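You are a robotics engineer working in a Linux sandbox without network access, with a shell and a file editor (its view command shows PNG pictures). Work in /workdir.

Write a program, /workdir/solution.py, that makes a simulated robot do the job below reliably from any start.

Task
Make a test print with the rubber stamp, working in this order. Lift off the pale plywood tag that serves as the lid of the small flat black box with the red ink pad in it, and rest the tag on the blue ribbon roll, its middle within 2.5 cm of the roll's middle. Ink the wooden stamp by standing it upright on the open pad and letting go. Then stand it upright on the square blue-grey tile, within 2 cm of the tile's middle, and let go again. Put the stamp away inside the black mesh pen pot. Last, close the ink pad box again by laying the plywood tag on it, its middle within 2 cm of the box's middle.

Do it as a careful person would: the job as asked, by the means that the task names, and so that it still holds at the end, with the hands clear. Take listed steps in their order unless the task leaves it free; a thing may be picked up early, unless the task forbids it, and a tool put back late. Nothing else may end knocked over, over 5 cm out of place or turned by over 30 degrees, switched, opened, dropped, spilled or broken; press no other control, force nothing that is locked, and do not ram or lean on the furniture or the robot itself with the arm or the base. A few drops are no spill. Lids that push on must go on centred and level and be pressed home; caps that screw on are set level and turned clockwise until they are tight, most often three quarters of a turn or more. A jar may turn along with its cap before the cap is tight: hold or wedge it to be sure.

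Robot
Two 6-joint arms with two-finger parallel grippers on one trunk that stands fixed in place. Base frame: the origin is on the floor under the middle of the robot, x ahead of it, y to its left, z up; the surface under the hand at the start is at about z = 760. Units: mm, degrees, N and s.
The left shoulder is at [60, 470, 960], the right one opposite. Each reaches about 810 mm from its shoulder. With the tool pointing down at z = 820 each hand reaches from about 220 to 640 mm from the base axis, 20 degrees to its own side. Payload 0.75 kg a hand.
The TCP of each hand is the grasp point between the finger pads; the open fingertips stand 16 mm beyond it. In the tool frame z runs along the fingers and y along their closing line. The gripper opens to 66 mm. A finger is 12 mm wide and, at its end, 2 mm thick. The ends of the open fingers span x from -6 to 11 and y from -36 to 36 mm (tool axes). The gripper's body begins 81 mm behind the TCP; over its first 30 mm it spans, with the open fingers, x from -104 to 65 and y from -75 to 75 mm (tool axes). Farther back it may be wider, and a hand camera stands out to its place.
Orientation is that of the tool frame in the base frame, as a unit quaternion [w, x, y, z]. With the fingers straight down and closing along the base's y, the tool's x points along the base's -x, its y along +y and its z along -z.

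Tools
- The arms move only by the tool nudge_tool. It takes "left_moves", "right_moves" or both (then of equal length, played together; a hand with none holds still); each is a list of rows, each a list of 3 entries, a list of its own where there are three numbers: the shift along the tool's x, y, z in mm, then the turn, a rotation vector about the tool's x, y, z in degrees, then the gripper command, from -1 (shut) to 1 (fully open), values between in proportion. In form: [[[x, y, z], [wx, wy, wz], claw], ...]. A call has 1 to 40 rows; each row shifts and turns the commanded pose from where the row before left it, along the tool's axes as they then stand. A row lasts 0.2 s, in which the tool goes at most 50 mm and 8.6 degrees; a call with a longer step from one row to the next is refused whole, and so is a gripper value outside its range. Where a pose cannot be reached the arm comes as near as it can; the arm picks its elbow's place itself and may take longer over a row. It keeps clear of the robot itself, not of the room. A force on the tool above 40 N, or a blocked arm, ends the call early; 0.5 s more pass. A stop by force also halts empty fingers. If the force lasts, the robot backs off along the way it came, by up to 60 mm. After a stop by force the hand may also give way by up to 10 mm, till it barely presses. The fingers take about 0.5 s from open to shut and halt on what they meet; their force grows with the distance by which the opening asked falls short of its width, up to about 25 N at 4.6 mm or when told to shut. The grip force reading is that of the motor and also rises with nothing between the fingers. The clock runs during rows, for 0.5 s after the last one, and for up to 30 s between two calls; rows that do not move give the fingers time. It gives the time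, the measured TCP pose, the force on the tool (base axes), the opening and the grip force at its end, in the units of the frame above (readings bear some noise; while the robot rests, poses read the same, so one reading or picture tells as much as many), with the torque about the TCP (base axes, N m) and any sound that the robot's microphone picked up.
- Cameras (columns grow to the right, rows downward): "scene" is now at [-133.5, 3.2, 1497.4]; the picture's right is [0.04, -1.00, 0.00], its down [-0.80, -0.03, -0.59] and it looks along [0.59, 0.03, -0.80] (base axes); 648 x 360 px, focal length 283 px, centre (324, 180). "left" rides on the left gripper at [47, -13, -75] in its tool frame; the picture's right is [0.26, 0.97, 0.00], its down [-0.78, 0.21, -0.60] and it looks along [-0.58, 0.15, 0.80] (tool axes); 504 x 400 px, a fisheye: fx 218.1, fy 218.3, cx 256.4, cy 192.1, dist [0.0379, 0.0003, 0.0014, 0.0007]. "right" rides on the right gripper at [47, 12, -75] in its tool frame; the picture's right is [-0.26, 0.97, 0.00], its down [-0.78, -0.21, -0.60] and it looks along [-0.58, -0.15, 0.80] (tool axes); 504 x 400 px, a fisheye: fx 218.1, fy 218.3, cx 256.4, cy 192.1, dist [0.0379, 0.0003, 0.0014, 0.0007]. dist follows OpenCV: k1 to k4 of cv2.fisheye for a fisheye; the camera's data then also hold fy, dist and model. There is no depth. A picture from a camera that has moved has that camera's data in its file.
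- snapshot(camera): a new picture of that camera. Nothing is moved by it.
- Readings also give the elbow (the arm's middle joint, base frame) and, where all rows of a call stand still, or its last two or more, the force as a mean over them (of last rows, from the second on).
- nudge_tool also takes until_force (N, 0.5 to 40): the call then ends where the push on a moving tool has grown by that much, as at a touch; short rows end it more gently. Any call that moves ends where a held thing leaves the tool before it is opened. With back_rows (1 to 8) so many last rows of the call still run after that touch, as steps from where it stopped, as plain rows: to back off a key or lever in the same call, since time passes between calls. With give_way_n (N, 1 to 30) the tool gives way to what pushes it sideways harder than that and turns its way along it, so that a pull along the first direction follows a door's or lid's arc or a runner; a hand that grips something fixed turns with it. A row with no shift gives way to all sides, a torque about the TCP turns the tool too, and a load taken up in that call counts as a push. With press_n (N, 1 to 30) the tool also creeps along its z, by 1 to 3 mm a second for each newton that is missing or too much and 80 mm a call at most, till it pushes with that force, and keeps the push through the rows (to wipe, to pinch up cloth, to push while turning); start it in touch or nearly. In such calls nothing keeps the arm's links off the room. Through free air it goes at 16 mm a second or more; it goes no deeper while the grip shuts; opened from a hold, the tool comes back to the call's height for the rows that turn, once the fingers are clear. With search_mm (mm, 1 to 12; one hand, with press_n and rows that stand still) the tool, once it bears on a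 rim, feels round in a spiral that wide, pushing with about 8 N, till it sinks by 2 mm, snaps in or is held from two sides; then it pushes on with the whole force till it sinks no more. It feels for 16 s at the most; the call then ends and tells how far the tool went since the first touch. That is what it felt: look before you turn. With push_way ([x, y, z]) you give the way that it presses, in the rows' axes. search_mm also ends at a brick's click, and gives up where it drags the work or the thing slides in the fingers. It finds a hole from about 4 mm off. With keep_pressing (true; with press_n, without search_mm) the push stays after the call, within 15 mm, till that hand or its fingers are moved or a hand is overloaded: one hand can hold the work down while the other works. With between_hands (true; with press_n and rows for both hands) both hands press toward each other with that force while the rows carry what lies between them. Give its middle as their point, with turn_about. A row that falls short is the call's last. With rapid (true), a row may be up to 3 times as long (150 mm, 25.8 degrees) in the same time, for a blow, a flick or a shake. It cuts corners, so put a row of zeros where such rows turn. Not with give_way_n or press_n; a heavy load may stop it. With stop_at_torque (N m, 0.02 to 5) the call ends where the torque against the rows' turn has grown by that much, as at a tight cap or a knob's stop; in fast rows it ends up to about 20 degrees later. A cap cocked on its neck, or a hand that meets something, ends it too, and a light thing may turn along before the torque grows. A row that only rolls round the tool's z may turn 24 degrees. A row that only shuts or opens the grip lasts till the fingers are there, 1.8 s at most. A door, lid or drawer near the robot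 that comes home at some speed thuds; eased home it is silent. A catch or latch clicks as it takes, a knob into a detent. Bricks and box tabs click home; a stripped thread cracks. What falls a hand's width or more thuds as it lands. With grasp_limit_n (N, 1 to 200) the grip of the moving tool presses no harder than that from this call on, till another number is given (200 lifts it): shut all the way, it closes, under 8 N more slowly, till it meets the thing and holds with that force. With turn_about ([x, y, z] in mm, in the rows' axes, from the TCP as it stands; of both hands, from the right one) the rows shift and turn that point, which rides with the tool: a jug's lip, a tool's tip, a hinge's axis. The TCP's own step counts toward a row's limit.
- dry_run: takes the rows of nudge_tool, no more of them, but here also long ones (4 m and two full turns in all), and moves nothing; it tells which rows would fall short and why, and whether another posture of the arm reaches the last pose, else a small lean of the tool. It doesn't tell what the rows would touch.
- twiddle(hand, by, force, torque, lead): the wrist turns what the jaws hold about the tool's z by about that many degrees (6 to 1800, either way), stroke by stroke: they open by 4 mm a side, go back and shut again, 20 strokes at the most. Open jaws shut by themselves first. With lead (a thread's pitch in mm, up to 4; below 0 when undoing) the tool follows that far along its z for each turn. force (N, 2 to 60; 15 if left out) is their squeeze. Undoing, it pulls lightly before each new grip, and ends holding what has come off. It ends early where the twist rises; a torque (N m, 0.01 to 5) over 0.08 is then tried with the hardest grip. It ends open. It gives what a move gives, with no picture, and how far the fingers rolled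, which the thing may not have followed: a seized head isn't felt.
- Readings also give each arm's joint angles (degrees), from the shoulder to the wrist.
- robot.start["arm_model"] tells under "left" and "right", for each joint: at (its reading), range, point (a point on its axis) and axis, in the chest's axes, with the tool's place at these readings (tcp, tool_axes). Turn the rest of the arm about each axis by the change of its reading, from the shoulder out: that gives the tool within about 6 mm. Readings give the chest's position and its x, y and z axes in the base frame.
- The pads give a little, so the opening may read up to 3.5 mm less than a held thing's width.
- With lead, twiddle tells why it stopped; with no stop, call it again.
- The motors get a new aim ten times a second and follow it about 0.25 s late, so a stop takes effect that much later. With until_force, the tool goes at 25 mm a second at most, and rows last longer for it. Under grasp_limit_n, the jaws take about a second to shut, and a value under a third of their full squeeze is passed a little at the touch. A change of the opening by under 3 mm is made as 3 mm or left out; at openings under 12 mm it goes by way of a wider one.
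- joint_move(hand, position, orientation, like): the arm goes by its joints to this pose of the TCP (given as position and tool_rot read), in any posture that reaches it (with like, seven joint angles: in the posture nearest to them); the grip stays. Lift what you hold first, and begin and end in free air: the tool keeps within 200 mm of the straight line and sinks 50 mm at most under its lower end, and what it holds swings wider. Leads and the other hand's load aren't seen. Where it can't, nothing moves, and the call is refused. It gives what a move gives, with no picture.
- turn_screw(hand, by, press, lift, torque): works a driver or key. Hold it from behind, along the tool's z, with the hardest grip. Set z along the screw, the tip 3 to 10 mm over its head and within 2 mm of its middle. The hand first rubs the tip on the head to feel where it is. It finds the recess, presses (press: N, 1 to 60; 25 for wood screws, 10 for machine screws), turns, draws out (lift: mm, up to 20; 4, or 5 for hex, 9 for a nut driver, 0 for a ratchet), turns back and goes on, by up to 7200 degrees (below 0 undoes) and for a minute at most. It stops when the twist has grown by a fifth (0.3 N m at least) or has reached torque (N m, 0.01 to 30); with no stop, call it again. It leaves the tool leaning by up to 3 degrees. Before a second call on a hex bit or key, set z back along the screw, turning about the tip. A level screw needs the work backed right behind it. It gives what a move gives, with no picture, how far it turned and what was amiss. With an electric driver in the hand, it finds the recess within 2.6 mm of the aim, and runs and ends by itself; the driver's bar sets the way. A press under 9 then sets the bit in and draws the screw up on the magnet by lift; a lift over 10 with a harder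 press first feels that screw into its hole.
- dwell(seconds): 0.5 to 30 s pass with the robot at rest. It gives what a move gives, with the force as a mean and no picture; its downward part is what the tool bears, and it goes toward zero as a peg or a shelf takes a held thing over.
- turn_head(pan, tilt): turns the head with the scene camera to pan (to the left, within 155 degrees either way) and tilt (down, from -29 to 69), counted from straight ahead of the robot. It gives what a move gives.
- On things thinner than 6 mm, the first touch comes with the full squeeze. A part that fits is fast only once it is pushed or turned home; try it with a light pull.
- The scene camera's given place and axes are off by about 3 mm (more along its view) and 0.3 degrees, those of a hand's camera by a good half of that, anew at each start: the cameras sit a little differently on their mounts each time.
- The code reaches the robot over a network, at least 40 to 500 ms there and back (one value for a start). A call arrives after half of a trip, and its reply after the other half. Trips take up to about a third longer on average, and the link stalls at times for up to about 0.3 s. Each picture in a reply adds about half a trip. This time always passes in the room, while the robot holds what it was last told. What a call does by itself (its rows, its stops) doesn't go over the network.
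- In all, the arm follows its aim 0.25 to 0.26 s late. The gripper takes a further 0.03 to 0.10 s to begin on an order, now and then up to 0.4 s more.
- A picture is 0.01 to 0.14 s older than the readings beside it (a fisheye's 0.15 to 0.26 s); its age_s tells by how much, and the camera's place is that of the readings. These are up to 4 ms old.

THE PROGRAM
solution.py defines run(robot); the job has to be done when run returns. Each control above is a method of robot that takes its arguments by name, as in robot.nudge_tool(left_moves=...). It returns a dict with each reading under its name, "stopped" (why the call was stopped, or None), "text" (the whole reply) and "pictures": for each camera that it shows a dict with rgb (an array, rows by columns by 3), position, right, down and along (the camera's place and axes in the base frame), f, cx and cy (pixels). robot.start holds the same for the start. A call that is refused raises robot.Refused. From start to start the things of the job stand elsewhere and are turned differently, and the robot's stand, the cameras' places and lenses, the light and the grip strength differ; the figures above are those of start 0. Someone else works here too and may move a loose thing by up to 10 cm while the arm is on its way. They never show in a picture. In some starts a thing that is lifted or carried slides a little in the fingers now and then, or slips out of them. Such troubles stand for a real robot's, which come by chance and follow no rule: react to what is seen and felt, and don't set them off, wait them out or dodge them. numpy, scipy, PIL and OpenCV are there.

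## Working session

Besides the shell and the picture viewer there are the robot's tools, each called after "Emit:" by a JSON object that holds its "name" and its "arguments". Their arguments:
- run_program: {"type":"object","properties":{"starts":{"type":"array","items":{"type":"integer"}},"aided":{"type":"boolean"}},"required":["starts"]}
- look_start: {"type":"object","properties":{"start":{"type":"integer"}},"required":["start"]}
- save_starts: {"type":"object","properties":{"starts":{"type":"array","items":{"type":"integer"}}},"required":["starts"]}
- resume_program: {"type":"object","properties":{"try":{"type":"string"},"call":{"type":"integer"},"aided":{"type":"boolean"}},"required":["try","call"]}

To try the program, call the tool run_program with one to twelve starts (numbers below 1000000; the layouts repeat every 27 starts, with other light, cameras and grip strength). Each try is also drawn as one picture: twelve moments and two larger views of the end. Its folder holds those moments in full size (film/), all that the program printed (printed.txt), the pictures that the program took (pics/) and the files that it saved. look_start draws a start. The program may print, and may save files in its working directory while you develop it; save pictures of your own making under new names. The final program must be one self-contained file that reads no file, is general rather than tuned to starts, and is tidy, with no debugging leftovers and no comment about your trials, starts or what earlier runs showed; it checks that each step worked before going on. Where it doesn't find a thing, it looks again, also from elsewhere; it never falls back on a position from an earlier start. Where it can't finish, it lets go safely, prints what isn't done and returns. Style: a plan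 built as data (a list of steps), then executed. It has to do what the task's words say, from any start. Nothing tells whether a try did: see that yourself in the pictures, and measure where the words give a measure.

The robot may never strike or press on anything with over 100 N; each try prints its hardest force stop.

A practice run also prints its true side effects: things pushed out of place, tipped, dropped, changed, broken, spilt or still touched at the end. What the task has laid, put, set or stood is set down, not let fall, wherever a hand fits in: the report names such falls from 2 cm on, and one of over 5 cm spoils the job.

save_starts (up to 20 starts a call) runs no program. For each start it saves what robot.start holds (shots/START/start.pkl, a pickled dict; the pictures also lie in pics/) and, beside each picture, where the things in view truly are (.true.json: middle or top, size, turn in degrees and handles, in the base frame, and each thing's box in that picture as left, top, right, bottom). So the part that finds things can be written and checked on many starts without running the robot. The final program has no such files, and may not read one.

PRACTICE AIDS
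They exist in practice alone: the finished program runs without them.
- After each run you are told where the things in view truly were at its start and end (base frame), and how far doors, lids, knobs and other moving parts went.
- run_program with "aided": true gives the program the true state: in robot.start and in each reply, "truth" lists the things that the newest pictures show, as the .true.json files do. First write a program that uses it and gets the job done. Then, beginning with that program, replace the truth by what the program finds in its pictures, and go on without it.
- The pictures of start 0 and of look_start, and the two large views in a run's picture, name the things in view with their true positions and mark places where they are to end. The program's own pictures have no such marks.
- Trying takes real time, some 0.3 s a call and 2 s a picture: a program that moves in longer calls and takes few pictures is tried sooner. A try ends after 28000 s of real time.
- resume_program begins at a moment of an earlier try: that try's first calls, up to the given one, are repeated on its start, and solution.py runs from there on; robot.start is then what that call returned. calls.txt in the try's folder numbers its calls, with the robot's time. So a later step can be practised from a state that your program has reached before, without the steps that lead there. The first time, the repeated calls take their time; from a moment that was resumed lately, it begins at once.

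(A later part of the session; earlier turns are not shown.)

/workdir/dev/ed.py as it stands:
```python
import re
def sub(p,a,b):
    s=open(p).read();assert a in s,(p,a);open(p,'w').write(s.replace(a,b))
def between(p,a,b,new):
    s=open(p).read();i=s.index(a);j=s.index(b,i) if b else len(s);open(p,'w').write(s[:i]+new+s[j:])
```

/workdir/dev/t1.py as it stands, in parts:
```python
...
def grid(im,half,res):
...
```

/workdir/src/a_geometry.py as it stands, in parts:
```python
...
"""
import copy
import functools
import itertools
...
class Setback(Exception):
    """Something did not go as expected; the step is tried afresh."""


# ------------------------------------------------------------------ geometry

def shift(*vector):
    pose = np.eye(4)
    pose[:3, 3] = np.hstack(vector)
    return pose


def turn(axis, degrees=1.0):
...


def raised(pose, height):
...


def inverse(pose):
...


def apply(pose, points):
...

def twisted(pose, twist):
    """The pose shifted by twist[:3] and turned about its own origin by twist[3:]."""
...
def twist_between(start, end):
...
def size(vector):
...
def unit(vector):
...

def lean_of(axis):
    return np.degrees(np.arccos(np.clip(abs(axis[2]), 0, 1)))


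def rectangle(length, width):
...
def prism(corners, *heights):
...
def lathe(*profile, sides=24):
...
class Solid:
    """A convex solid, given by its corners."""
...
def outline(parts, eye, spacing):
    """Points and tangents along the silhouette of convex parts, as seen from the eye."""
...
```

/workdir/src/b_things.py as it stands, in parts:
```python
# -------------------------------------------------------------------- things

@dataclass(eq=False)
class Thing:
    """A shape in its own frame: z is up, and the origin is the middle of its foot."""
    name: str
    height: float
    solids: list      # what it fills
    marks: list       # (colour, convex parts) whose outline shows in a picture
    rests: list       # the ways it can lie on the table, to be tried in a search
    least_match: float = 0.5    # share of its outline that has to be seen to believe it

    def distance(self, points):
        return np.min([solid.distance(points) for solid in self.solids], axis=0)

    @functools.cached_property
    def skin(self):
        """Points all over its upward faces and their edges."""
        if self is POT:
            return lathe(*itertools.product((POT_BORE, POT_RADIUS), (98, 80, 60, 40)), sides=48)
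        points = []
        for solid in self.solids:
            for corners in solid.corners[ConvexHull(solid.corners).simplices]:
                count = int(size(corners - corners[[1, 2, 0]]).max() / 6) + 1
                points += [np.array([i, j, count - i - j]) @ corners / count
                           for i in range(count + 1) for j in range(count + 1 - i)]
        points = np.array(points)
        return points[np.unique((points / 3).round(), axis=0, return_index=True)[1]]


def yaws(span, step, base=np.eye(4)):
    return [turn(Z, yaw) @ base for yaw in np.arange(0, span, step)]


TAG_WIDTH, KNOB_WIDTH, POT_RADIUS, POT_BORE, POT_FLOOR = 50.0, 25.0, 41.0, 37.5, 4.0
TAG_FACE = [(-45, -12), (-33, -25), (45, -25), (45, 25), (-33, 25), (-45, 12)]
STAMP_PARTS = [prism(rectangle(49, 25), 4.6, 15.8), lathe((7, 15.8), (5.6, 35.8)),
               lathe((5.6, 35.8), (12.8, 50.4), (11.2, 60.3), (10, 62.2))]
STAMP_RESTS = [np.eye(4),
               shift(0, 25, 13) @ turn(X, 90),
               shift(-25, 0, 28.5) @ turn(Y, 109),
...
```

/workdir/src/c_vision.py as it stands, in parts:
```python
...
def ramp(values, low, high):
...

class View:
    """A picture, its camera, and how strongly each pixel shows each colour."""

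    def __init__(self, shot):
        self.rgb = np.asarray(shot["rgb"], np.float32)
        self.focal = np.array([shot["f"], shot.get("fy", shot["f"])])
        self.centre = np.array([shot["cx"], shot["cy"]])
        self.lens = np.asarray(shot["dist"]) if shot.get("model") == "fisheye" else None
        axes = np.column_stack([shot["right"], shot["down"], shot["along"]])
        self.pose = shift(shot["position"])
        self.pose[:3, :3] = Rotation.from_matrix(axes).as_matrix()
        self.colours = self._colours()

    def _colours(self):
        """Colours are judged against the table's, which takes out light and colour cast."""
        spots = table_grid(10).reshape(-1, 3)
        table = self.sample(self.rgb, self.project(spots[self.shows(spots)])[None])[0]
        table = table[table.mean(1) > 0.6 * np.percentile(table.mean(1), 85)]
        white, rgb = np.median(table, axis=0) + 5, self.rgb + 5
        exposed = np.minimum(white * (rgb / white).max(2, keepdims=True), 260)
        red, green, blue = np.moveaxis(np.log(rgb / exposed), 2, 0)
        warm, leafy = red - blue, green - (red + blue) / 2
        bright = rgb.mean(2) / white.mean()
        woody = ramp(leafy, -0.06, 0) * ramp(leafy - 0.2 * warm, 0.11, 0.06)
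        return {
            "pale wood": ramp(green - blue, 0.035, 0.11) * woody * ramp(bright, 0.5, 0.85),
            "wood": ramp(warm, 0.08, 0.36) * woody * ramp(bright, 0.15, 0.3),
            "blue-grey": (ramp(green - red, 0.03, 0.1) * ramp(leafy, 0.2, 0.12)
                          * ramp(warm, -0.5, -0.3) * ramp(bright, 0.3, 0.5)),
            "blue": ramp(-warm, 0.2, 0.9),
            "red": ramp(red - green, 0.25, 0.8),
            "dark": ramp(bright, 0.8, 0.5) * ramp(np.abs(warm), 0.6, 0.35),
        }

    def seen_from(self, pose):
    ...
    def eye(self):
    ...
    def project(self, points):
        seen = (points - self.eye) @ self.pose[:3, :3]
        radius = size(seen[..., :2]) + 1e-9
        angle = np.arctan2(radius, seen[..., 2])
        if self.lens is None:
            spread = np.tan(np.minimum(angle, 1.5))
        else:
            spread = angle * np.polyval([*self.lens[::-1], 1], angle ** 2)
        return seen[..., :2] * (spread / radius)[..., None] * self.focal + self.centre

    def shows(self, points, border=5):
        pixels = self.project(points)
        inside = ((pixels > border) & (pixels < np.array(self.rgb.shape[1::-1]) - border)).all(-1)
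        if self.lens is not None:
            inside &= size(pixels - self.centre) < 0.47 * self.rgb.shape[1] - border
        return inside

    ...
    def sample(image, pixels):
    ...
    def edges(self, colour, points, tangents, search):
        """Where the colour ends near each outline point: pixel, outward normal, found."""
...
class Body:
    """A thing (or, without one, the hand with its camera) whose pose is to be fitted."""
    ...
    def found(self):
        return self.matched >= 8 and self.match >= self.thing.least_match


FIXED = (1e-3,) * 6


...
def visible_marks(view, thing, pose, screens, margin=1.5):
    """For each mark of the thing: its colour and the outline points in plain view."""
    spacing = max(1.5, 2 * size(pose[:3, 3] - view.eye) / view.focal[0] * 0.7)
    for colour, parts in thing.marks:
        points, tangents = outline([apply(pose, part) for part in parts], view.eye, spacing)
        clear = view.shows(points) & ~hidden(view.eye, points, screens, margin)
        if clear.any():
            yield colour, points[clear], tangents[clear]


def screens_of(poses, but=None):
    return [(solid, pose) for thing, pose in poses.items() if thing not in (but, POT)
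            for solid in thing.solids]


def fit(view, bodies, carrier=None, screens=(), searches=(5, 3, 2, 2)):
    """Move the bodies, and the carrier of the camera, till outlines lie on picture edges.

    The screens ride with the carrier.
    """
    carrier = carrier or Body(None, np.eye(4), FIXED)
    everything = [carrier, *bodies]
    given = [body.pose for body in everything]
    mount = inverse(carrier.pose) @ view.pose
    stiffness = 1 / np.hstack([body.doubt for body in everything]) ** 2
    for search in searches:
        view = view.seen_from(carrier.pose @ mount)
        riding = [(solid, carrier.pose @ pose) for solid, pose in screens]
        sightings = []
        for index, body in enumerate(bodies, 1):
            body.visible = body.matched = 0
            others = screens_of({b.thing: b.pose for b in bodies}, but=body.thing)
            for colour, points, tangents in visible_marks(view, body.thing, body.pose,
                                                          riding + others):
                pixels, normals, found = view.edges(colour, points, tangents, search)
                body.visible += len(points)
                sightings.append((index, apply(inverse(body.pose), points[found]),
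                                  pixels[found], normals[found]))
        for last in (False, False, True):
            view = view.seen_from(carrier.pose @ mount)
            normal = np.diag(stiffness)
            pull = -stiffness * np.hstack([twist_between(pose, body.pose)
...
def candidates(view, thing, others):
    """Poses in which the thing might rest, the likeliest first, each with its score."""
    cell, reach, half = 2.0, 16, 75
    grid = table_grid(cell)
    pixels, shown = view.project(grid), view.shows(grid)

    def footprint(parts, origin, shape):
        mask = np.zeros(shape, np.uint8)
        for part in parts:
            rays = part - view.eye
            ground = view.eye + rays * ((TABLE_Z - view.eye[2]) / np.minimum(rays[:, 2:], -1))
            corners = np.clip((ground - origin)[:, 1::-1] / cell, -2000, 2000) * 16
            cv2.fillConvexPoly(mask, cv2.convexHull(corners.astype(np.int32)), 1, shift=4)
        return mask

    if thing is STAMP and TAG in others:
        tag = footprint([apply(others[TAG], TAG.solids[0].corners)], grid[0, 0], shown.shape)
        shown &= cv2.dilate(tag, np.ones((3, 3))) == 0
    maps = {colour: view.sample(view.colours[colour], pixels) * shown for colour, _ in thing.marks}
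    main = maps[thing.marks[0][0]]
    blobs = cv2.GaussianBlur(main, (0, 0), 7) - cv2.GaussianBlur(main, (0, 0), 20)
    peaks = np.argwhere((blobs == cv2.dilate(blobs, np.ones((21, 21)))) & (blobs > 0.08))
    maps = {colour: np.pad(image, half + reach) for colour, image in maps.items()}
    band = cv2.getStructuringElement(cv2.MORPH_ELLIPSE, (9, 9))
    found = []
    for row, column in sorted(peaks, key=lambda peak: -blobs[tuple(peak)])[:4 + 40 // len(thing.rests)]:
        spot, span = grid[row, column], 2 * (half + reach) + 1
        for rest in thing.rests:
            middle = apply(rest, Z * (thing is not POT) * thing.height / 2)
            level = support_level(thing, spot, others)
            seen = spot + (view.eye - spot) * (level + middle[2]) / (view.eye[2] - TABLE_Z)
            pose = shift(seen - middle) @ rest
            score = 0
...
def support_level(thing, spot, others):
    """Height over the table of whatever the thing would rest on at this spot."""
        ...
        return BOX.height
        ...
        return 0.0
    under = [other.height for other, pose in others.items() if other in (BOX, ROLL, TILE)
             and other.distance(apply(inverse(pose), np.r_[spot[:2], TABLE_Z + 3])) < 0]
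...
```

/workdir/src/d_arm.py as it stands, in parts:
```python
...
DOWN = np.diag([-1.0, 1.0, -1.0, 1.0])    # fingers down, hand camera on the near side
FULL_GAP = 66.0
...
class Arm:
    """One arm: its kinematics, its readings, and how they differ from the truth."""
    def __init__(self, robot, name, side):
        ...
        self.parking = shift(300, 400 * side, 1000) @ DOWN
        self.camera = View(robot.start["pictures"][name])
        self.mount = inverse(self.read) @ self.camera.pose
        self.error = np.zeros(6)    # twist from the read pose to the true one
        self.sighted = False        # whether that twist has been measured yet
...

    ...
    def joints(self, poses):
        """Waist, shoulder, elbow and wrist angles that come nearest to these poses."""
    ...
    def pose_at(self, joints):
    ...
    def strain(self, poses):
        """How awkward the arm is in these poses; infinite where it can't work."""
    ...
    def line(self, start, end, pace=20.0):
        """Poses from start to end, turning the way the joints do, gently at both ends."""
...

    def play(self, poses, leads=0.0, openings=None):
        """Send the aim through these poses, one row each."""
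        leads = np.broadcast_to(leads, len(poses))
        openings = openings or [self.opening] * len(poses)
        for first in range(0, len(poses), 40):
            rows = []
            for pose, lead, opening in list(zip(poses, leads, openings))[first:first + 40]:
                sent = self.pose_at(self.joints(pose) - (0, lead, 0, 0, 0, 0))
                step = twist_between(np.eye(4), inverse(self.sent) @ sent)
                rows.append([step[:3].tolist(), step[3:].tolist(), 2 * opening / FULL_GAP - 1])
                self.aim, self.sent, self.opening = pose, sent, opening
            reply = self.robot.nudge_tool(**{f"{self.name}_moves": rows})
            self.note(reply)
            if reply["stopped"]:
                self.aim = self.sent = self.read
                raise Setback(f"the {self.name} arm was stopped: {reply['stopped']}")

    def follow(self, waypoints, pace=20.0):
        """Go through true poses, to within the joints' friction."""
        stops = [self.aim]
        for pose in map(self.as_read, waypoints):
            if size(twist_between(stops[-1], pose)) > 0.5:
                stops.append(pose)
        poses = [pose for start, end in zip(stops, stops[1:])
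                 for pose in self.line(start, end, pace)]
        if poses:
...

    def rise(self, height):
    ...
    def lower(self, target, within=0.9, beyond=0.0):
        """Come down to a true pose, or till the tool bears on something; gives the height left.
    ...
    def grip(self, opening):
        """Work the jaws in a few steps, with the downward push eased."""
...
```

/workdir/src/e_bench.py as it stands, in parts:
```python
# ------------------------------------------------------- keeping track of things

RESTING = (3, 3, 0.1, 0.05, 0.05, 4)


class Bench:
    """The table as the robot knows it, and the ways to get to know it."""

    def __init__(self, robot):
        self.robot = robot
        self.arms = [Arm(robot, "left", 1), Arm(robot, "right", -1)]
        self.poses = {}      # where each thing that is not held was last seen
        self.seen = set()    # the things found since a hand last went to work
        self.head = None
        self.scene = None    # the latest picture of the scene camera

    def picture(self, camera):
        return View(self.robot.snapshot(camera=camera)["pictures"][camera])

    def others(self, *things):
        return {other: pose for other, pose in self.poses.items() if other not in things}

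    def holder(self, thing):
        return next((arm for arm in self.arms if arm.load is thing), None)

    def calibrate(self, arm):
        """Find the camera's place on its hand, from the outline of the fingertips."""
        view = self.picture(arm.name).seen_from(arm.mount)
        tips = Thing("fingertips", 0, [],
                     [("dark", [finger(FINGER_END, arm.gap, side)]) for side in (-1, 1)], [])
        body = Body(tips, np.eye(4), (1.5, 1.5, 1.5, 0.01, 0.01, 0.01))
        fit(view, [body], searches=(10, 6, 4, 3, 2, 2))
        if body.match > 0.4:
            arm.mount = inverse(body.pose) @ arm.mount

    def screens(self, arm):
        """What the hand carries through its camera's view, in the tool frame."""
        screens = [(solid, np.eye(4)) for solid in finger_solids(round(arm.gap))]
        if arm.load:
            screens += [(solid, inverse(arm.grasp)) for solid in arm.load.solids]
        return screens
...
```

View /workdir/v/a.png

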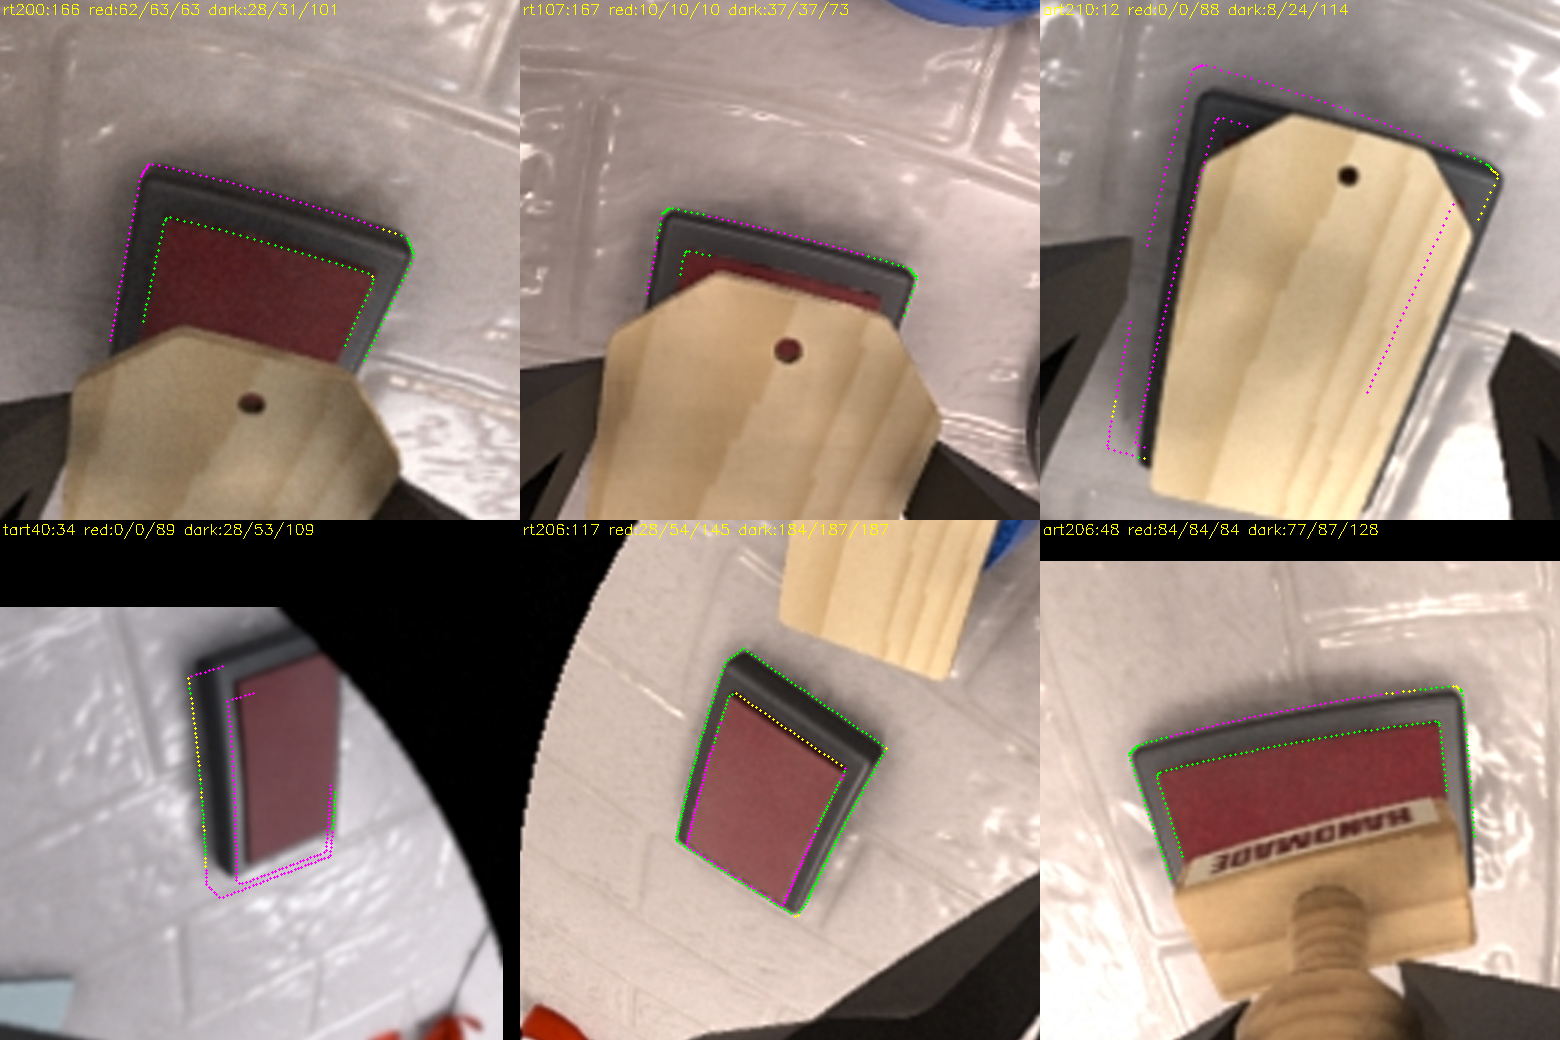

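```bash
cd /workdir && cp -r src /tmp/src_v1 && cp -r src dev/src_v1 && cat > /tmp/e.py <<'E'
exec(open('dev/ed.py').read())
# ---------------- geometry
sub('src/a_geometry.py','''import copy
import functools''','''import contextlib
import copy
import functools''')
sub('src/a_geometry.py','''def lean_of(axis):
    return np.degrees(np.arccos(np.clip(abs(axis[2]), 0, 1)))
''','''def lean_of(pose):
    """The angle between the pose's z and the vertical."""
    return np.degrees(np.arccos(np.minimum(np.abs(pose[..., 2, 2]), 1)))


def yaws(span, step, base=np.eye(4)):
    return [turn(Z, yaw) @ base for yaw in np.arange(0, span, step)]
''')
# ---------------- things
open('src/b_things.py','w').write('''# -------------------------------------------------------------------- things

@dataclass(eq=False)
class Thing:
    """A shape in its own frame: z is up, and the origin is the middle of its foot."""
    name: str
    height: float
    solids: list    # what it fills
    marks: list     # (colour, convex parts) whose outline shows in a picture
    rests: list     # the ways in which it can rest on a level surface

    def distance(self, points):
        return np.min([solid.distance(points) for solid in self.solids], axis=0)

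    @functools.cached_property
    def skin(self):
        """Points all over its surface."""
        if self is POT:
            return lathe(*itertools.product((POT_BORE, POT_RADIUS), (98, 80, 60, 40, 20)), sides=48)
        points = []
        for solid in self.solids:
            for corners in solid.corners[ConvexHull(solid.corners).simplices]:
                count = int(size(corners - corners[[1, 2, 0]]).max() / 6) + 1
                points += [np.array([i, j, count - i - j]) @ corners / count
                           for i in range(count + 1) for j in range(count + 1 - i)]
        points = np.array(points)
        return points[np.unique((points / 3).round(), axis=0, return_index=True)[1]]

    def tilt(self, pose):
        """The rotation vector that would bring it from this pose to the nearest rest."""
        up = max((rest[2, :3] for rest in self.rests), key=lambda up: up @ pose[2, :3])
        up = pose[:3, :3] @ up
        return unit(np.cross(up, Z)) * np.degrees(np.arccos(min(up[2], 1)))

    def settled(self, pose, level):
        """The pose in which it comes to rest on a surface so high over the table."""
        pose = twisted(pose, np.r_[0, 0, 0, self.tilt(pose)])
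        return raised(pose, level - lowest(self.solids, pose))


TABLE_Z = 760.0
WORK_AREA = np.array([[190.0, -480.0], [720.0, 480.0]])


def lowest(solids, poses):
    """The height over the table of the solids' lowest point, for one pose or many."""
    corners = np.vstack([solid.corners for solid in solids])
    return (poses[..., 2, :3] @ corners.T).min(-1) + poses[..., 2, 3] - TABLE_Z


TAG_WIDTH, KNOB_WIDTH, POT_RADIUS, POT_BORE, POT_FLOOR = 50.0, 25.0, 41.0, 37.5, 4.0
TAG_FACE = [(-45, -12), (-33, -25), (45, -25), (45, 25), (-33, 25), (-45, 12)]
STAMP_PARTS = [prism(rectangle(49, 25), 4.6, 15.8), lathe((7, 15.8), (5.6, 35.8)),
               lathe((5.6, 35.8), (12.8, 50.4), (11.2, 60.3), (10, 62.2))]

TAG = Thing("tag", 3, [Solid(prism(TAG_FACE, 0, 3))],
            [("pale wood", [prism(TAG_FACE, 3)])], yaws(360, 12))
STAMP = Thing("stamp", 65, [Solid(prism(rectangle(50, 26), 0, 16)), *map(Solid, STAMP_PARTS[1:])],
              [("wood", STAMP_PARTS)],
              yaws(180, 18) + yaws(360, 18, shift(0, 25, 13) @ turn(X, 90))
              + yaws(360, 18, shift(-25, 0, 28.5) @ turn(Y, 109)))
BOX = Thing("ink pad box", 15,
            [Solid(prism(rectangle(90, 60), 0, 12)), Solid(prism(rectangle(76, 46), 12, 15))],
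            [("red", [prism(rectangle(74.7, 45), 12, 15.3)]),
             ("dark", [prism(rectangle(88.8, 59.1), 0.8, 11)])], yaws(180, 10))
TILE = Thing("tile", 6, [Solid(prism(rectangle(75, 75), 0, 6))],
             [("blue-grey", [prism(rectangle(73.6, 73.6), 4.3, 5.5)])], yaws(90, 10))
ROLL = Thing("ribbon roll", 25, [Solid(lathe((28.5, 0), (28.5, 25)))],
             [("blue", [lathe((28.6, 0), (28.6, 25.4))])], [np.eye(4)])
POT = Thing("pen pot", 98, [Solid(lathe((POT_RADIUS, 0), (POT_RADIUS, 98)))],
            [("dark", [lathe((40.8, 0), (40.8, 9.3))]),
             ("dark", [lathe((POT_RADIUS, 92), (POT_RADIUS, 97.2))])], [np.eye(4)])
THINGS = [ROLL, TILE, POT, TAG, BOX, STAMP]    # in the order in which they are searched for
SUPPORTS = [ROLL, TILE, BOX]

# One finger in the tool frame, by cross-sections: z, span in x, span in y beyond half the gap.
FINGER_TIP = [(16.7, (-1.4, 8.4), (0, 1.6)), (-24, (-16, 16.6), (4, 19.4))]
FINGER_ROOT = [FINGER_TIP[1], (-44, (-23, 22), (5, 25)), (-64, (-30, 31), (5, 26)),
               (-81, (-25, 28), (5, 26))]
FINGER_END = [FINGER_TIP[0], (-12, (-11.7, 14.2), (2.8, 14.2))]
FINGERTIPS = np.array([3.5, 0, 16.5])
HOUSING = [Solid(prism(itertools.product(xs, ys), *zs)) for xs, ys, zs in (
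    ((-38, 38), (-76, 76), (-81, -150)),      # gripper body
    ((-104, 0), (-50, 50), (-81, -150)),      # bracket
    ((30, 70), (-38, 38), (-58, -110)))]      # camera


def fingers(sections, gap):
    return [np.array([(x, side * (gap / 2 + y), z) for z, xs, ys in sections for x in xs for y in ys])
            for side in (-1, 1)]


@functools.lru_cache(maxsize=None)
def finger_solids(gap):
    return [Solid(corners) for corners in fingers(FINGER_TIP, gap) + fingers(FINGER_ROOT, gap)]
''')
# ---------------- vision
p='src/c_vision.py'
between(p,'class View:','    def _colours(self):','''class View:
    """A picture, its camera, and how strongly each pixel shows each colour."""

    def __init__(self, shot):
        self.rgb = np.asarray(shot["rgb"], np.float32)
        self.focal = np.array([shot["f"], shot.get("fy", shot["f"])])
        self.centre = np.array([shot["cx"], shot["cy"]])
        self.close = shot.get("model") == "fisheye"    # taken from a hand
        self.lens = np.asarray(shot["dist"]) if self.close else None
        self.reach = 340 if self.close else np.inf     # how far off it tells where a thing is
        axes = np.column_stack([shot["right"], shot["down"], shot["along"]])
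        self.pose = shift(shot["position"])
        self.pose[:3, :3] = Rotation.from_matrix(axes).as_matrix()
        self.screens = []    # (solid, pose in the camera's frame) of what rides in front of it
        self.colours = self._colours()

''')
sub(p,'''            "red": ramp(red - green, 0.25, 0.8),
            "dark": ramp(bright, 0.8, 0.5) * ramp(np.abs(warm), 0.6, 0.35),
''','''            "red": ramp(red - green, 0.2, 0.6),
            "dark": ((ramp(bright, 0.8, 0.5) + 0.7 * ramp(bright, 0.5, 0.25))
                     * ramp(np.abs(warm), 0.6, 0.35)),
''')
sub(p,'''        if self.lens is None:
            spread = np.tan(np.minimum(angle, 1.5))
        else:
            spread = angle * np.polyval([*self.lens[::-1], 1], angle ** 2)
''','''        if self.close:
            spread = angle * np.polyval([*self.lens[::-1], 1], angle ** 2)
        else:
            spread = np.tan(np.minimum(angle, 1.5))
''')
sub(p,'        if self.lens is not None:\n','        if self.close:\n')
sub(p,'''        return self.matched >= 8 and self.match >= self.thing.least_match


FIXED = (1e-3,) * 6
''','''        return self.matched >= 8 and self.match >= 0.5


FIXED = (1e-3,) * 6
RESTING = (3, 3, 0.1, 0.05, 0.05, 4)
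LOOSE = (10, 10, 10, 15, 15, 15)
''')
sub(p,'''    for colour, parts in thing.marks:
        points, tangents = outline(''','''    screens = [*screens, *((solid, view.pose @ at) for solid, at in view.screens)]
    for colour, parts in thing.marks:
        points, tangents = outline(''')
sub(p,'max(1.5, 2 * size(pose[:3, 3] - view.eye) / view.focal[0] * 0.7)','max(1.5, 1.4 * size(pose[:3, 3] - view.eye) / view.focal[0])')
sub(p,'''def screens_of(poses, but=None):
''','''def screens_of(poses, but=None):
    """The solids that hide what lies behind them; the pot's mesh doesn't."""
''')
between(p,'def fit(view','    carrier = carrier or','''def fit(view, bodies, carrier=None, screens=(), searches=None):
    """Move the bodies, and the carrier of the camera, till outlines lie on picture edges."""
    searches = searches or ((16, 11, 8, 5, 3, 2, 2) if view.close else (4, 2, 2, 1.5))
''')
sub(p,'''        riding = [(solid, carrier.pose @ pose) for solid, pose in screens]
''','')
sub(p,'''                                                          riding + others):''','''                                                          [*screens, *others]):''')
sub(p,'''    pixels, shown = view.project(grid), view.shows(grid)
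''','''    pixels, shown = view.project(grid), view.shows(grid) & (size(grid - view.eye) < view.reach)
''')
sub(p,'''    maps = {colour: view.sample(view.colours[colour], pixels) * shown for colour, _ in thing.marks}
''','''    maps = {colour: np.minimum(view.sample(view.colours[colour], pixels), shown)
            for colour, _ in thing.marks}
''')
sub(p,'''    peaks = np.argwhere((blobs == cv2.dilate(blobs, np.ones((21, 21)))) & (blobs > 0.08))
''','''    peaks = np.argwhere((blobs == cv2.dilate(blobs, np.ones((21, 21)))) & (blobs > 0.08))
    peaks = sorted(peaks, key=lambda peak: -blobs[tuple(peak)])[:4 + 40 // len(thing.rests)]
''')
sub(p,'''    for row, column in sorted(peaks, key=lambda peak: -blobs[tuple(peak)])[:4 + 40 // len(thing.rests)]:
        spot, span = grid[row, column], 2 * (half + reach) + 1
        for rest in thing.rests:
            middle = apply(rest, Z * (thing is not POT) * thing.height / 2)
            level = support_level(thing, spot, others)
''','''    for row, column in peaks:
        spot, span = grid[row, column], 2 * (half + reach) + 1
        level = support_level(thing, spot, others)
        for rest in thing.rests:
            middle = apply(rest, Z * (thing is not POT) * thing.height / 2)
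''')
sub(p,'if other in (BOX, ROLL, TILE)','if other in SUPPORTS')
open(p,'a').write('''

def find(view, thing, others, known=None):
    """The pose of the thing in this picture, or None. It is most likely where it was known to be."""
    guesses = [pose for score, pose in candidates(view, thing, others)[:4] if score > 0.3]
    if thing is BOX and TAG in others:
        guesses.append(BOX.settled(others[TAG], 0))
    options = [(pose, -0.2 * (lean_of(pose) > 30 and not view.close)) for pose in guesses]
    if known is not None:
        options.append((known, 0.2))
    slack = (3, 1, 1) if view.close else FIXED[:3]    # a hand camera's own pose is less sure
    doubts = [(10, 10, *slack, 10)] + [LOOSE] * (view.close and thing in (TAG, STAMP))
    found = []
    for (guess, credit), doubt in itertools.product(options, doubts):
        body = Body(thing, guess, doubt)
        fit(view, [body], screens=screens_of(others))
        if not body.found or (view.close and body.matched < 40):
            continue
        change = twist_between(guess, body.pose)
        if doubt is LOOSE:
            credit -= 0.15
        elif guess is known and not view.close and size(change) < 18:
            change *= 0    # the scene camera can't tell it any better
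        else:
            change[2:5] = 0
        found.append((body.match + credit, twisted(guess, change)))
    return max(found, key=lambda item: item[0])[1] if found else None
''')
# ---------------- arm
p='src/d_arm.py'
sub(p,'''        self.camera = View(robot.start["pictures"][name])
        self.mount = inverse(self.read) @ self.camera.pose
''','''        self.picture = View(robot.start["pictures"][name])    # the latest one
        self.mount = inverse(self.read) @ self.picture.pose
''')
between(p,'    def play(self','    def follow(','''    def play(self, poses, leads=0.0, openings=None):
        """Send the aim through these poses, one row each."""
        todo = list(zip(poses, np.broadcast_to(leads, len(poses)),
                        openings or [self.opening] * len(poses)))
        for first in range(0, len(todo), 40):
            rows, sent = [], self.sent
            for pose, lead, opening in todo[first:first + 40]:
                before, sent = sent, self.pose_at(self.joints(pose) - (0, lead, 0, 0, 0, 0))
                step = twist_between(np.eye(4), inverse(before) @ sent)
                rows.append([step[:3].tolist(), step[3:].tolist(), 2 * opening / FULL_GAP - 1])
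            try:
                reply = self.robot.nudge_tool(**{f"{self.name}_moves": rows})
            except self.robot.Refused as refusal:
                raise Setback(f"the {self.name} arm refused to move: {refusal}") from refusal
            self.note(reply)
            self.aim, self.sent, self.opening = pose, sent, opening
            if reply["stopped"]:
                self.aim = self.sent = self.read
            if self.load and self.gap < KNOB_WIDTH / 3:
                lost, self.load = self.load, None
                raise Slip(lost)
            if reply["stopped"]:
                raise Setback(f"the {self.name} arm was stopped: {reply['stopped']}")

''')
open(p,'a').write('''
    def view(self, tool, with_load=True):
        """The latest picture as if taken at this tool pose, with what the hand puts in its way."""
        screens = [(solid, np.eye(4)) for solid in finger_solids(round(self.gap))]
        if self.load and with_load:
            screens += [(solid, inverse(self.grasp)) for solid in self.load.solids]
        view = self.picture.seen_from(tool @ self.mount)
        view.screens = [(solid, inverse(self.mount) @ pose) for solid, pose in screens]
        return view

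    def snap(self):
        """Take a picture, and measure in it how the load sits in the fingers."""
        self.picture = View(self.robot.snapshot(camera=self.name)["pictures"][self.name])
        if self.load:
            self.check_load()
        return self.view(self.pose)

    def check_load(self):
        """The load is sought as it was taken, and then as if it had slid or swung."""
        view, bodies = self.view(np.eye(4), with_load=False), []
        for slide, swing in itertools.product((0, -9, 9), (0, -20, 20)):
            slip = shift(FINGERTIPS + slide * X) @ turn(Y, swing) @ shift(-FINGERTIPS)
            bodies.append(Body(self.load, slip @ inverse(self.grasp), (3, 1, 3, 2, 5, 3)))
            fit(view, bodies[-1:])
            if bodies[0].match > 0.7:
                break
        body = max(bodies, key=lambda body: body.match + 0.1 * (body is bodies[0]))
        if body.match > 0.4:
            self.grasp = inverse(body.pose)

    def calibrate(self):
        """Find the camera's place on the hand, from the outline of the fingertips."""
        ends = Thing("fingers", 0, [], [("dark", [end]) for end in fingers(FINGER_END, self.gap)], [])
        body = Body(ends, np.eye(4), (1.5, 1.5, 1.5, 0.01, 0.01, 0.01))
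        self.snap()
        fit(self.picture.seen_from(self.mount), [body], searches=(10, 6, 4, 3, 2, 2))
        if body.match > 0.4:
            self.mount = inverse(body.pose) @ self.mount
''')
sub('src/a_geometry.py','''    """Something did not go as expected; the step is tried afresh."""
''','''    """Something did not go as expected; the step is tried afresh."""


class Slip(Setback):
    def __init__(self, thing):
        super().__init__(f"the {thing.name} slipped out of the fingers")
        self.thing = thing
''')
# ---------------- bench
open('src/e_bench.py','w').write('''# ------------------------------------------------------- keeping track of things

class Bench:
    """The table as the robot knows it, and the ways to get to know it."""

    def __init__(self, robot):
        self.robot = robot
        self.arms = [Arm(robot, "left", 1), Arm(robot, "right", -1)]
        self.poses = {}        # where each thing that is not held was last seen
        self.seen = set()      # the things found since a hand last went to work
        self.fallen = set()    # the things that slipped, and have not been set down since
        self.head = None
        self.scene = View(robot.start["pictures"]["scene"])    # the latest one

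    def others(self, *things):
        return {other: pose for other, pose in self.poses.items() if other not in things}

    def holder(self, thing):
        return next((arm for arm in self.arms if arm.load is thing), None)

    def snap(self, head):
        if head != self.head:
            self.robot.turn_head(pan=head[0], tilt=head[1])
            self.head = head
        self.scene = View(self.robot.snapshot(camera="scene")["pictures"]["scene"])
        return self.scene

    def note(self, view, things):
        """Take the poses of these things from the picture, as far as it shows them."""
        for thing in things:
            pose = find(view, thing, self.others(thing), self.poses.get(thing))
            if pose is None and thing is STAMP and self.pot_shows_stamp(view):
                pose = raised(self.poses[POT], POT_FLOOR)
            if pose is not None:
                self.poses[thing] = pose
                self.seen.add(thing)

    def pot_shows_stamp(self, view):
        if view.close or POT not in self.seen:
            return False
        floor = apply(self.poses[POT], lathe((8, 10), (16, 10), (24, 10), (30, 10)))
        return (view.shows(floor).all()
                and view.sample(view.colours["wood"], view.project(floor)[None]).mean() > 0.2)

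    def register(self, arm, focus, offset=(0, 0), loose=None):
        """Fit the hand and the things near it to its picture; gives a score and their bodies."""
        hand = Body(None, shift(*offset, 0) @ arm.pose,
                    (4, 4, 4, 0.7, 0.7, 0.7) if arm.sighted else (10, 10, 8, 2, 2, 2))
        view, bodies = arm.view(hand.pose), {}
        for thing, pose in self.poses.items():
            if thing is focus or size(pose[:3, 3] - view.eye) < view.reach:
                askew = thing is loose or size(thing.tilt(pose)) > 3
                bodies[thing] = Body(thing, pose, LOOSE if askew else RESTING)
        fit(view, list(bodies.values()), hand)
        return sum(body.matched for body in bodies.values()) - 25 * bool(loose), hand, bodies

    def look(self, arm, focus):
        """Correct the poses of the hand and of the things near it by a hand picture."""
        view = arm.snap()
        tries = [self.register(arm, focus)]
        bodies = tries[0][2]
        if not arm.sighted or (focus and not bodies[focus].found):
            tries += [self.register(arm, focus, offset) for offset in rectangle(36, 36)]
        if focus is TAG and bodies[TAG].match < 0.85:
            tries.append(self.register(arm, focus, loose=TAG))
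        _, hand, bodies = max(tries, key=lambda result: result[0])
        if focus and not bodies[focus].found:
            del self.poses[focus]
            self.note(view, [focus])
            arm.error, arm.sighted = np.zeros(6), False
            raise Setback(f"the {focus.name} is not where it was")
        arm.error, arm.sighted = twist_between(arm.read, hand.pose), True
        self.poses.update({thing: body.pose for thing, body in bodies.items() if body.found})
        moved = [thing for thing, body in bodies.items()
                 if thing in (POT, STAMP) and body.visible > 50 and body.match < 0.3]
        self.note(arm.view(arm.pose), moved)

    def clearance(self, things, tool, gap, load=None):
        """The room between these things and the hand with its load, given as (thing, pose)."""
        poses = {thing: self.poses[thing] for thing in things
                 if size((self.poses[thing] - tool)[:2, 3]) < 230}
        if not poses:
            return np.inf
        skins = np.vstack([apply(pose, thing.skin) for thing, pose in poses.items()])
        local = apply(inverse(tool), skins)
        rooms = [solid.distance(local).min() for solid in finger_solids(round(gap)) + HOUSING]
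        tips = apply(tool, np.vstack(fingers(FINGER_TIP[:1], gap)))
        rooms += [thing.distance(apply(inverse(pose), tips)).min() for thing, pose in poses.items()]
        if load:
            rooms.append(load[0].distance(apply(inverse(load[1]), skins)).min())
        return min(rooms)
''')
E
python /tmp/e.py
cat > src/f_planning.py <<'E'
# ------------------------------------------------------------ choosing a move

def pinch(spot, yaw, pitch, depth):
    """The tool pose that closes on a spot lying so deep behind the fingertips."""
    return shift(spot) @ turn(Z, yaw) @ DOWN @ turn(Y, pitch) @ shift(depth * Z - FINGERTIPS)


@dataclass
class Handling:
    """How a thing is taken."""
    width: float      # of the part that is gripped
    opening: float    # of the jaws on the way to it
    leeway: tuple     # how far off the tool may be along its x and y, and too low
    grasps: list      # (tool pose in the thing's frame, cost)


def knob_grasps(pitches, depth, dislike):
    return [(pinch((0, 0, 50.5), yaw, pitch, depth), (pitch / dislike) ** 2)
            for yaw in range(0, 360, 15) for pitch in pitches]


# The tag is taken off its middle, where the fingertips pass beside the roll.
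HANDLING = {
    TAG: Handling(TAG_WIDTH, 58, (6, 3.2, 1.7), [
        (pinch((along, 0, tips + 5 * abs(np.sin(np.radians(pitch)))), yaw, pitch, 0),
         cost + (pitch / 20) ** 2)
        for along in (-23, 23) for yaw in (0, 180) for pitch in range(-32, 33, 8)
        for tips, cost in ((-1.0, 0), (0.6, 4))]),
    STAMP: Handling(KNOB_WIDTH, 50, (3.2, 7, 5), knob_grasps(range(-90, 91, 10), 10, 25)),
}
# For the pot the knob is held near the fingertips, so that the stamp reaches far down.
POT_GRASPS = knob_grasps((-12, -6, 0, 6, 12), 7, 8)
THROAT = np.array([0.5, 0, -18.5])    # the fingers fit into the pot up to this point of the tool


@dataclass
class Move:
    """One hand takes a thing and puts it down."""
    arm: Arm
    thing: Thing
    grasp: np.ndarray    # the tool's pose in the thing's frame
    onto: Thing          # None for the bare table
    berth: np.ndarray    # the thing's pose in the frame of that support, or in the base frame
    cost: float


def berths(thing, onto):
    """The poses, in the frame of its support, in which the thing may be put, with their cost."""
    if onto is POT:
        return [(raised(pose, POT_FLOOR + 15), 0) for pose in yaws(360, 30)]
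    top = shift(0, 0, onto.height)
    if onto is not BOX:
        return [(top @ pose, 0) for pose in yaws(360, 15)]
    if thing is TAG:
        return [(top, 0), (top @ turn(Z, 180), 3)]
    return [(top @ pose, 5 * pose[1, 0] ** 2) for pose in yaws(360, 15)]


def table_berths(thing, spot, now):
    """The same for a spot on the table, given the thing's present pose.

    A stamp that lies on its side may be stood on an edge, from which it tips upright,
    or failing that be laid down with its knob toward the robot.
    """
    ways = [(pose, 0) for pose in yaws(360, 30)]
    if thing is STAMP and lean_of(now) > 45:
        ways += [(pose, 5) for tip in (18 * X, -18 * X, 28 * Y, -28 * Y)
                 for pose in yaws(360, 30, turn(tip))]
        lying = shift(-now[:3, 3]) @ STAMP.settled(now, 0)
        ways += [(pose, 60 + 30 * pose[0, 2]) for pose in yaws(360, 30, lying)]
    ways = [(shift(spot) @ pose, cost) for pose, cost in ways]
    return [(raised(pose, -lowest(thing.solids, pose)), cost) for pose, cost in ways]


def free_spots(bench, thing):
    """Bare places on the table, those that are nearest to both shoulders first."""
    spots = [np.array([x, y, TABLE_Z]) for x in range(280, 500, 25) for y in range(-250, 251, 25)]
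    taken = [apply(pose, other.skin)[:, :2] for other, pose in bench.others(thing).items()]
    around = lathe((10, 0), (25, 0), (45, 0), sides=12)
    clutter = np.max([bench.scene.colours[name] for name in ("wood", "blue", "red", "dark")], axis=0)
    spots = [spot for spot in spots
             if all(size(points - spot[:2]).min() > 50 for points in taken)
             and View.sample(clutter, bench.scene.project(spot + around)[None]).mean() < 0.1]
    return sorted(spots, key=lambda spot: max(size(spot - arm.shoulder) for arm in bench.arms))


def effort(arm, thing, tools, rise, least_height):
    """The arm's strain at these tool poses and over them; infinite if the table is in the way."""
    clear = ((lowest(finger_solids(HANDLING[thing].opening), tools) > least_height)
             & (lowest(HOUSING, tools) > 12))
    return np.where(clear, (arm.strain(tools) + arm.strain(raised(tools, rise))) / 2, np.inf)


def fits(bench, thing, pose, grasp, onto=False, room=3.0):
    """Whether the hand has room at the thing, and doesn't dig into what the thing rests on.

    With onto, the thing is yet to be put there and needs room itself.
    """
    tool, handling, others = pose @ grasp, HANDLING[thing], bench.others(thing)
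    under = [other for other, at in others.items() if other in SUPPORTS
             and other.distance(apply(inverse(at) @ pose, thing.skin)).min() < 3]
    beside = [other for other in others if other not in under and other is not onto]
    load = None if onto is False else (thing, pose)
    return (bench.clearance(beside, tool, handling.opening, load) > room
            and all(bench.clearance(under, tool, gap) > room - 4.6
                    for gap in (handling.opening, handling.width)))


def arm_moves(bench, arm, thing, source, onto, places):
    """The moves that are within this arm's reach, the easiest first."""
    grasps = ([(arm.grasp, 0)] if source is None
              else POT_GRASPS if onto is POT else HANDLING[thing].grasps)
    grasps, costs = map(np.array, zip(*grasps))
    starts = arm.pose[None] if source is None else source @ grasps
    if source is not None:
        costs = costs + effort(arm, thing, starts, 50, 0.3)
    usable = np.isfinite(costs) & ((onto is not POT) | (lean_of(grasps) < 17))
    if not usable.any():
        return
    grasps, costs, starts = grasps[usable], costs[usable], starts[usable]
    goals, extras = map(np.array, zip(*places))
    frame = bench.poses[onto] if onto else np.eye(4)
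    ends = (frame @ goals[:, None] @ grasps).reshape(-1, 4, 4)
    spins = arm.joints(ends)[:, 5].reshape(len(goals), -1) - arm.joints(starts)[:, 5]
    totals = (effort(arm, thing, ends, 105 if onto is POT else 50, -2).reshape(spins.shape)
              + costs + extras[:, None] + np.abs(spins) / 200)
    takes = functools.lru_cache(maxsize=None)(
        lambda column: source is None or fits(bench, thing, source, grasps[column]))
    order = np.argsort(totals, None)[:np.isfinite(totals).sum()]
    for row, column in zip(*np.unravel_index(order, totals.shape)):
        if takes(column):
            yield Move(arm, thing, grasps[column], onto, goals[row], totals[row, column])


def best_move(bench, thing, source, onto, places):
    """The easiest move from the source pose (None if the thing is held) to one of the places."""
    frame, found = bench.poses[onto] if onto else np.eye(4), []
    for arm in bench.arms if source is not None else [bench.holder(thing)]:
        moves = itertools.islice(arm_moves(bench, arm, thing, source, onto, places), 400)
        found += itertools.islice(
            (move for move in moves if fits(bench, thing, frame @ move.berth, move.grasp, onto)), 1)
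    return min(found, key=lambda move: move.cost, default=None)


def table_moves(bench, thing):
    """Moves that put the thing on the bare table."""
    arm = bench.holder(thing)
    now = arm.pose @ inverse(arm.grasp) if arm else bench.poses[thing]
    for spot in free_spots(bench, thing)[:30]:
        move = best_move(bench, thing, None if arm else now, None, table_berths(thing, spot, now))
        if move:
            yield move


def plan_move(bench, thing, onto):
    """The next move toward the goal: straight there, or to the table for a fresh grasp."""
    source, places = bench.poses.get(thing), berths(thing, onto)
    direct = best_move(bench, thing, source, onto, places)
    if direct:
        return direct
    relays = []
    for first in itertools.islice(table_moves(bench, thing), 10):
        second = best_move(bench, thing, thing.settled(first.berth, 0), onto, places)
        if second or (source is not None and lean_of(source) > 45):
            relays.append((first.cost + (second.cost if second else 30), first))
    return min(relays, key=lambda relay: relay[0])[1] if relays else None
E
cat > src/g_moves.py <<'E'
# -------------------------------------------------------------- making a move

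LOW_ROAD, HIGH_ROAD = 48, POT.height + 22    # over flat clutter, and over anything


def underside(arm, tool):
    """The height over the table of the lowest point of the hand or its load."""
    height = lowest(finger_solids(round(arm.gap)) + HOUSING, tool)
    return min(height, lowest(arm.load.solids, tool @ inverse(arm.grasp))) if arm.load else height


def is_roomy(bench, arm, tool, road=LOW_ROAD):
    load = arm.load and (arm.load, tool @ inverse(arm.grasp))
    return underside(arm, tool) > road and bench.clearance(bench.poses, tool, arm.gap, load) > 27


def travel(bench, arm, end):
    """Go up as far as the way calls for, across, and down to the pose. Loads are kept low."""
    for other in bench.arms:
        if other is not arm and end is not arm.parking:
            park(bench, other)
    start = twisted(arm.aim, arm.error)
    road = np.clip(underside(arm, end) - 10, LOW_ROAD, HIGH_ROAD) if arm.load else HIGH_ROAD
    for height in np.arange(min(start[2, 3], end[2, 3]), 1080, 12):
        via = [raised(pose, max(height - pose[2, 3], 0)) for pose in (start, end)]
        if all(is_roomy(bench, arm, tool, road) for tool in [via[0], *arm.line(*via)]):
            break
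    arm.follow([*via, end])


def is_parked(arm):
    return size((arm.pose - arm.parking)[:3, 3]) < 50


def park(bench, arm):
    if not is_parked(arm):
        travel(bench, arm, arm.parking)


def vantage(bench, arm, focus, hover):
    """A pose near the hovering one from which the load hides little of the focus."""
    def worth(offset):
        tool = shift(offset) @ hover
        marks = visible_marks(arm.view(tool), focus, bench.poses[focus],
                              screens_of(bench.poses, but=focus), margin=6)
        seen = sum(len(points) for _, points, _ in marks)
        return (min(seen, 100) - 0.25 * size(offset) - 3 * arm.strain(tool)
                - 100 * (not is_roomy(bench, arm, raised(tool, 10))))

    return shift(max([np.zeros(3), *lathe((35, 0), (70, 0), sides=8)], key=worth)) @ hover


def pick(bench, move):
    """Close the fingers on the thing, steering by the hand camera, and lift it."""
    arm, thing, handling = move.arm, move.thing, HANDLING[move.thing]

    def target():
        return bench.poses[thing] @ move.grasp

    arm.opening = handling.opening
    travel(bench, arm, raised(target(), 30) @ shift(0, 0, -50))
    bench.look(arm, thing)
    if not fits(bench, thing, bench.poses[thing], move.grasp, room=0):
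        bench.seen.add(thing)
        raise Setback(f"the hand has no room at the {thing.name}")
    for _ in range(4):
        if arm.lower(raised(target(), 20), within=14) > -10:
            bench.look(arm, thing)
        grazes_table = lowest(finger_solids(handling.opening), target()) < 2
        blocked = arm.lower(target(), beyond=2.5 * grazes_table) > 1
        bench.look(arm, thing)
        aside = np.abs((inverse(target()) @ arm.pose)[:2, 3])
        height = (arm.pose - target())[2, 3]
        placed = (aside < handling.leeway[:2]).all() and height > -handling.leeway[2]
        if placed and height < 1.7:
            break
        if blocked or not placed:
            arm.rise(55)
    else:
        raise Setback(f"the fingers don't get to the {thing.name}")
    arm.grip(0)
    if not -6 < arm.gap - handling.width < 0.8:
        raise Setback(f"the fingers missed the {thing.name}")
    arm.load, arm.grasp = thing, move.grasp
    del bench.poses[thing]
    arm.rise(55)


def place(bench, move):
    """Set the held thing down, steering by the hand camera, and see where it has come to rest."""
    arm, thing, onto = move.arm, move.thing, move.onto

    def target():
        tool = (bench.poses[onto] if onto else np.eye(4)) @ move.berth @ arm.grasp
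        if onto is POT:
            return shift(apply(bench.poses[POT], POT.height * Z) - apply(tool, THROAT)) @ tool
        return tool

    entry = POT.height - move.berth[2, 3] if onto is POT else 0
    hover = raised(target(), entry + 50)
    travel(bench, arm, vantage(bench, arm, onto, hover) if onto else hover)
    bench.look(arm, onto)
    if (not fits(bench, thing, target() @ inverse(arm.grasp), arm.grasp, onto, room=0)
            or (onto is POT and lean_of(arm.grasp) > 20)):
        bench.seen.add(onto)
        raise Setback(f"there is no room to put the {thing.name} down as it is held")
    arm.follow([raised(target(), entry + 50)])
    if thing is STAMP:
        arm.lower(raised(target(), entry + 15), within=14)
        bench.look(arm, onto)
    if onto is POT:
        arm.lower(raised(target(), 20), within=14)
        bench.look(arm, onto)
        if arm.lower(target()) > 12:
            raise Setback("the stamp doesn't go down into the pot")
    elif not -7 < arm.lower(target(), beyond=8 if thing is TAG else 2.5) < 9:
        raise Setback(f"the {thing.name} doesn't come to bear where it should")
    release(bench, arm, onto)
    bench.look(arm, thing)
    bench.seen.add(thing)


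def release(bench, arm, onto):
    """Open the fingers, no wider than there is room for, and draw them up."""
    thing, arm.load = arm.load, None
    level = POT_FLOOR if onto is POT else onto.height if onto else 0
    bench.poses[thing] = thing.settled(arm.pose @ inverse(arm.grasp), level)
    bench.fallen.discard(thing)
    arm.grip(HANDLING[thing].width + (4 if onto is POT else 7 if thing is TAG else 14))
    if onto is POT and arm.gap < arm.opening - 1.5:    # wedged, the fingers would lift the pot
        arm.grip(arm.gap - 3)
    arm.rise(75)


def withdraw(bench):
    """Set down whatever is still held, and take both hands away."""
    for arm in bench.arms:
        with contextlib.suppress(Setback):
            if arm.load:
                for move in itertools.islice(table_moves(bench, arm.load), 1):
                    place(bench, move)
        with contextlib.suppress(Setback):
            if arm.load:
                arm.lower(raised(arm.pose, -underside(arm, arm.pose)), beyond=2.5)
                release(bench, arm, None)
        with contextlib.suppress(Setback):
            park(bench, arm)


# ------------------------------------------------------------- looking around

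HEAD_POSES = [(0, 52), (0, 62), (-25, 54), (25, 54)]    # pan, tilt
LOOKOUTS = [(350, -250), (550, -250), (550, -20), (350, 0), (550, 200), (350, 250)]


def peer(bench, spot):
    """A picture of a spot on the table, taken by the nearer hand."""
    spot = np.r_[spot, TABLE_Z]
    arm = min(bench.arms, key=lambda arm: size(spot - arm.shoulder))
    bearing = np.degrees(np.arctan2(*(spot - arm.shoulder)[1::-1]))
    travel(bench, arm, shift(spot) @ turn(Z, bearing) @ shift(-120, 0, 190) @ DOWN)
    return arm.snap()


def outlooks(bench):
    """Pictures of the table: the usual one first, then from elsewhere."""
    for arm in bench.arms:
        if bench.fallen - bench.seen and not is_parked(arm):
            yield arm.snap()
        park(bench, arm)
    for head in HEAD_POSES:
        yield bench.snap(head)
    for spot in LOOKOUTS:
        yield peer(bench, spot)


def survey(bench, step):
    """Look at the table till what the step needs is found."""
    views = outlooks(bench)
    while step.missing(bench):
        view = next(views, None)
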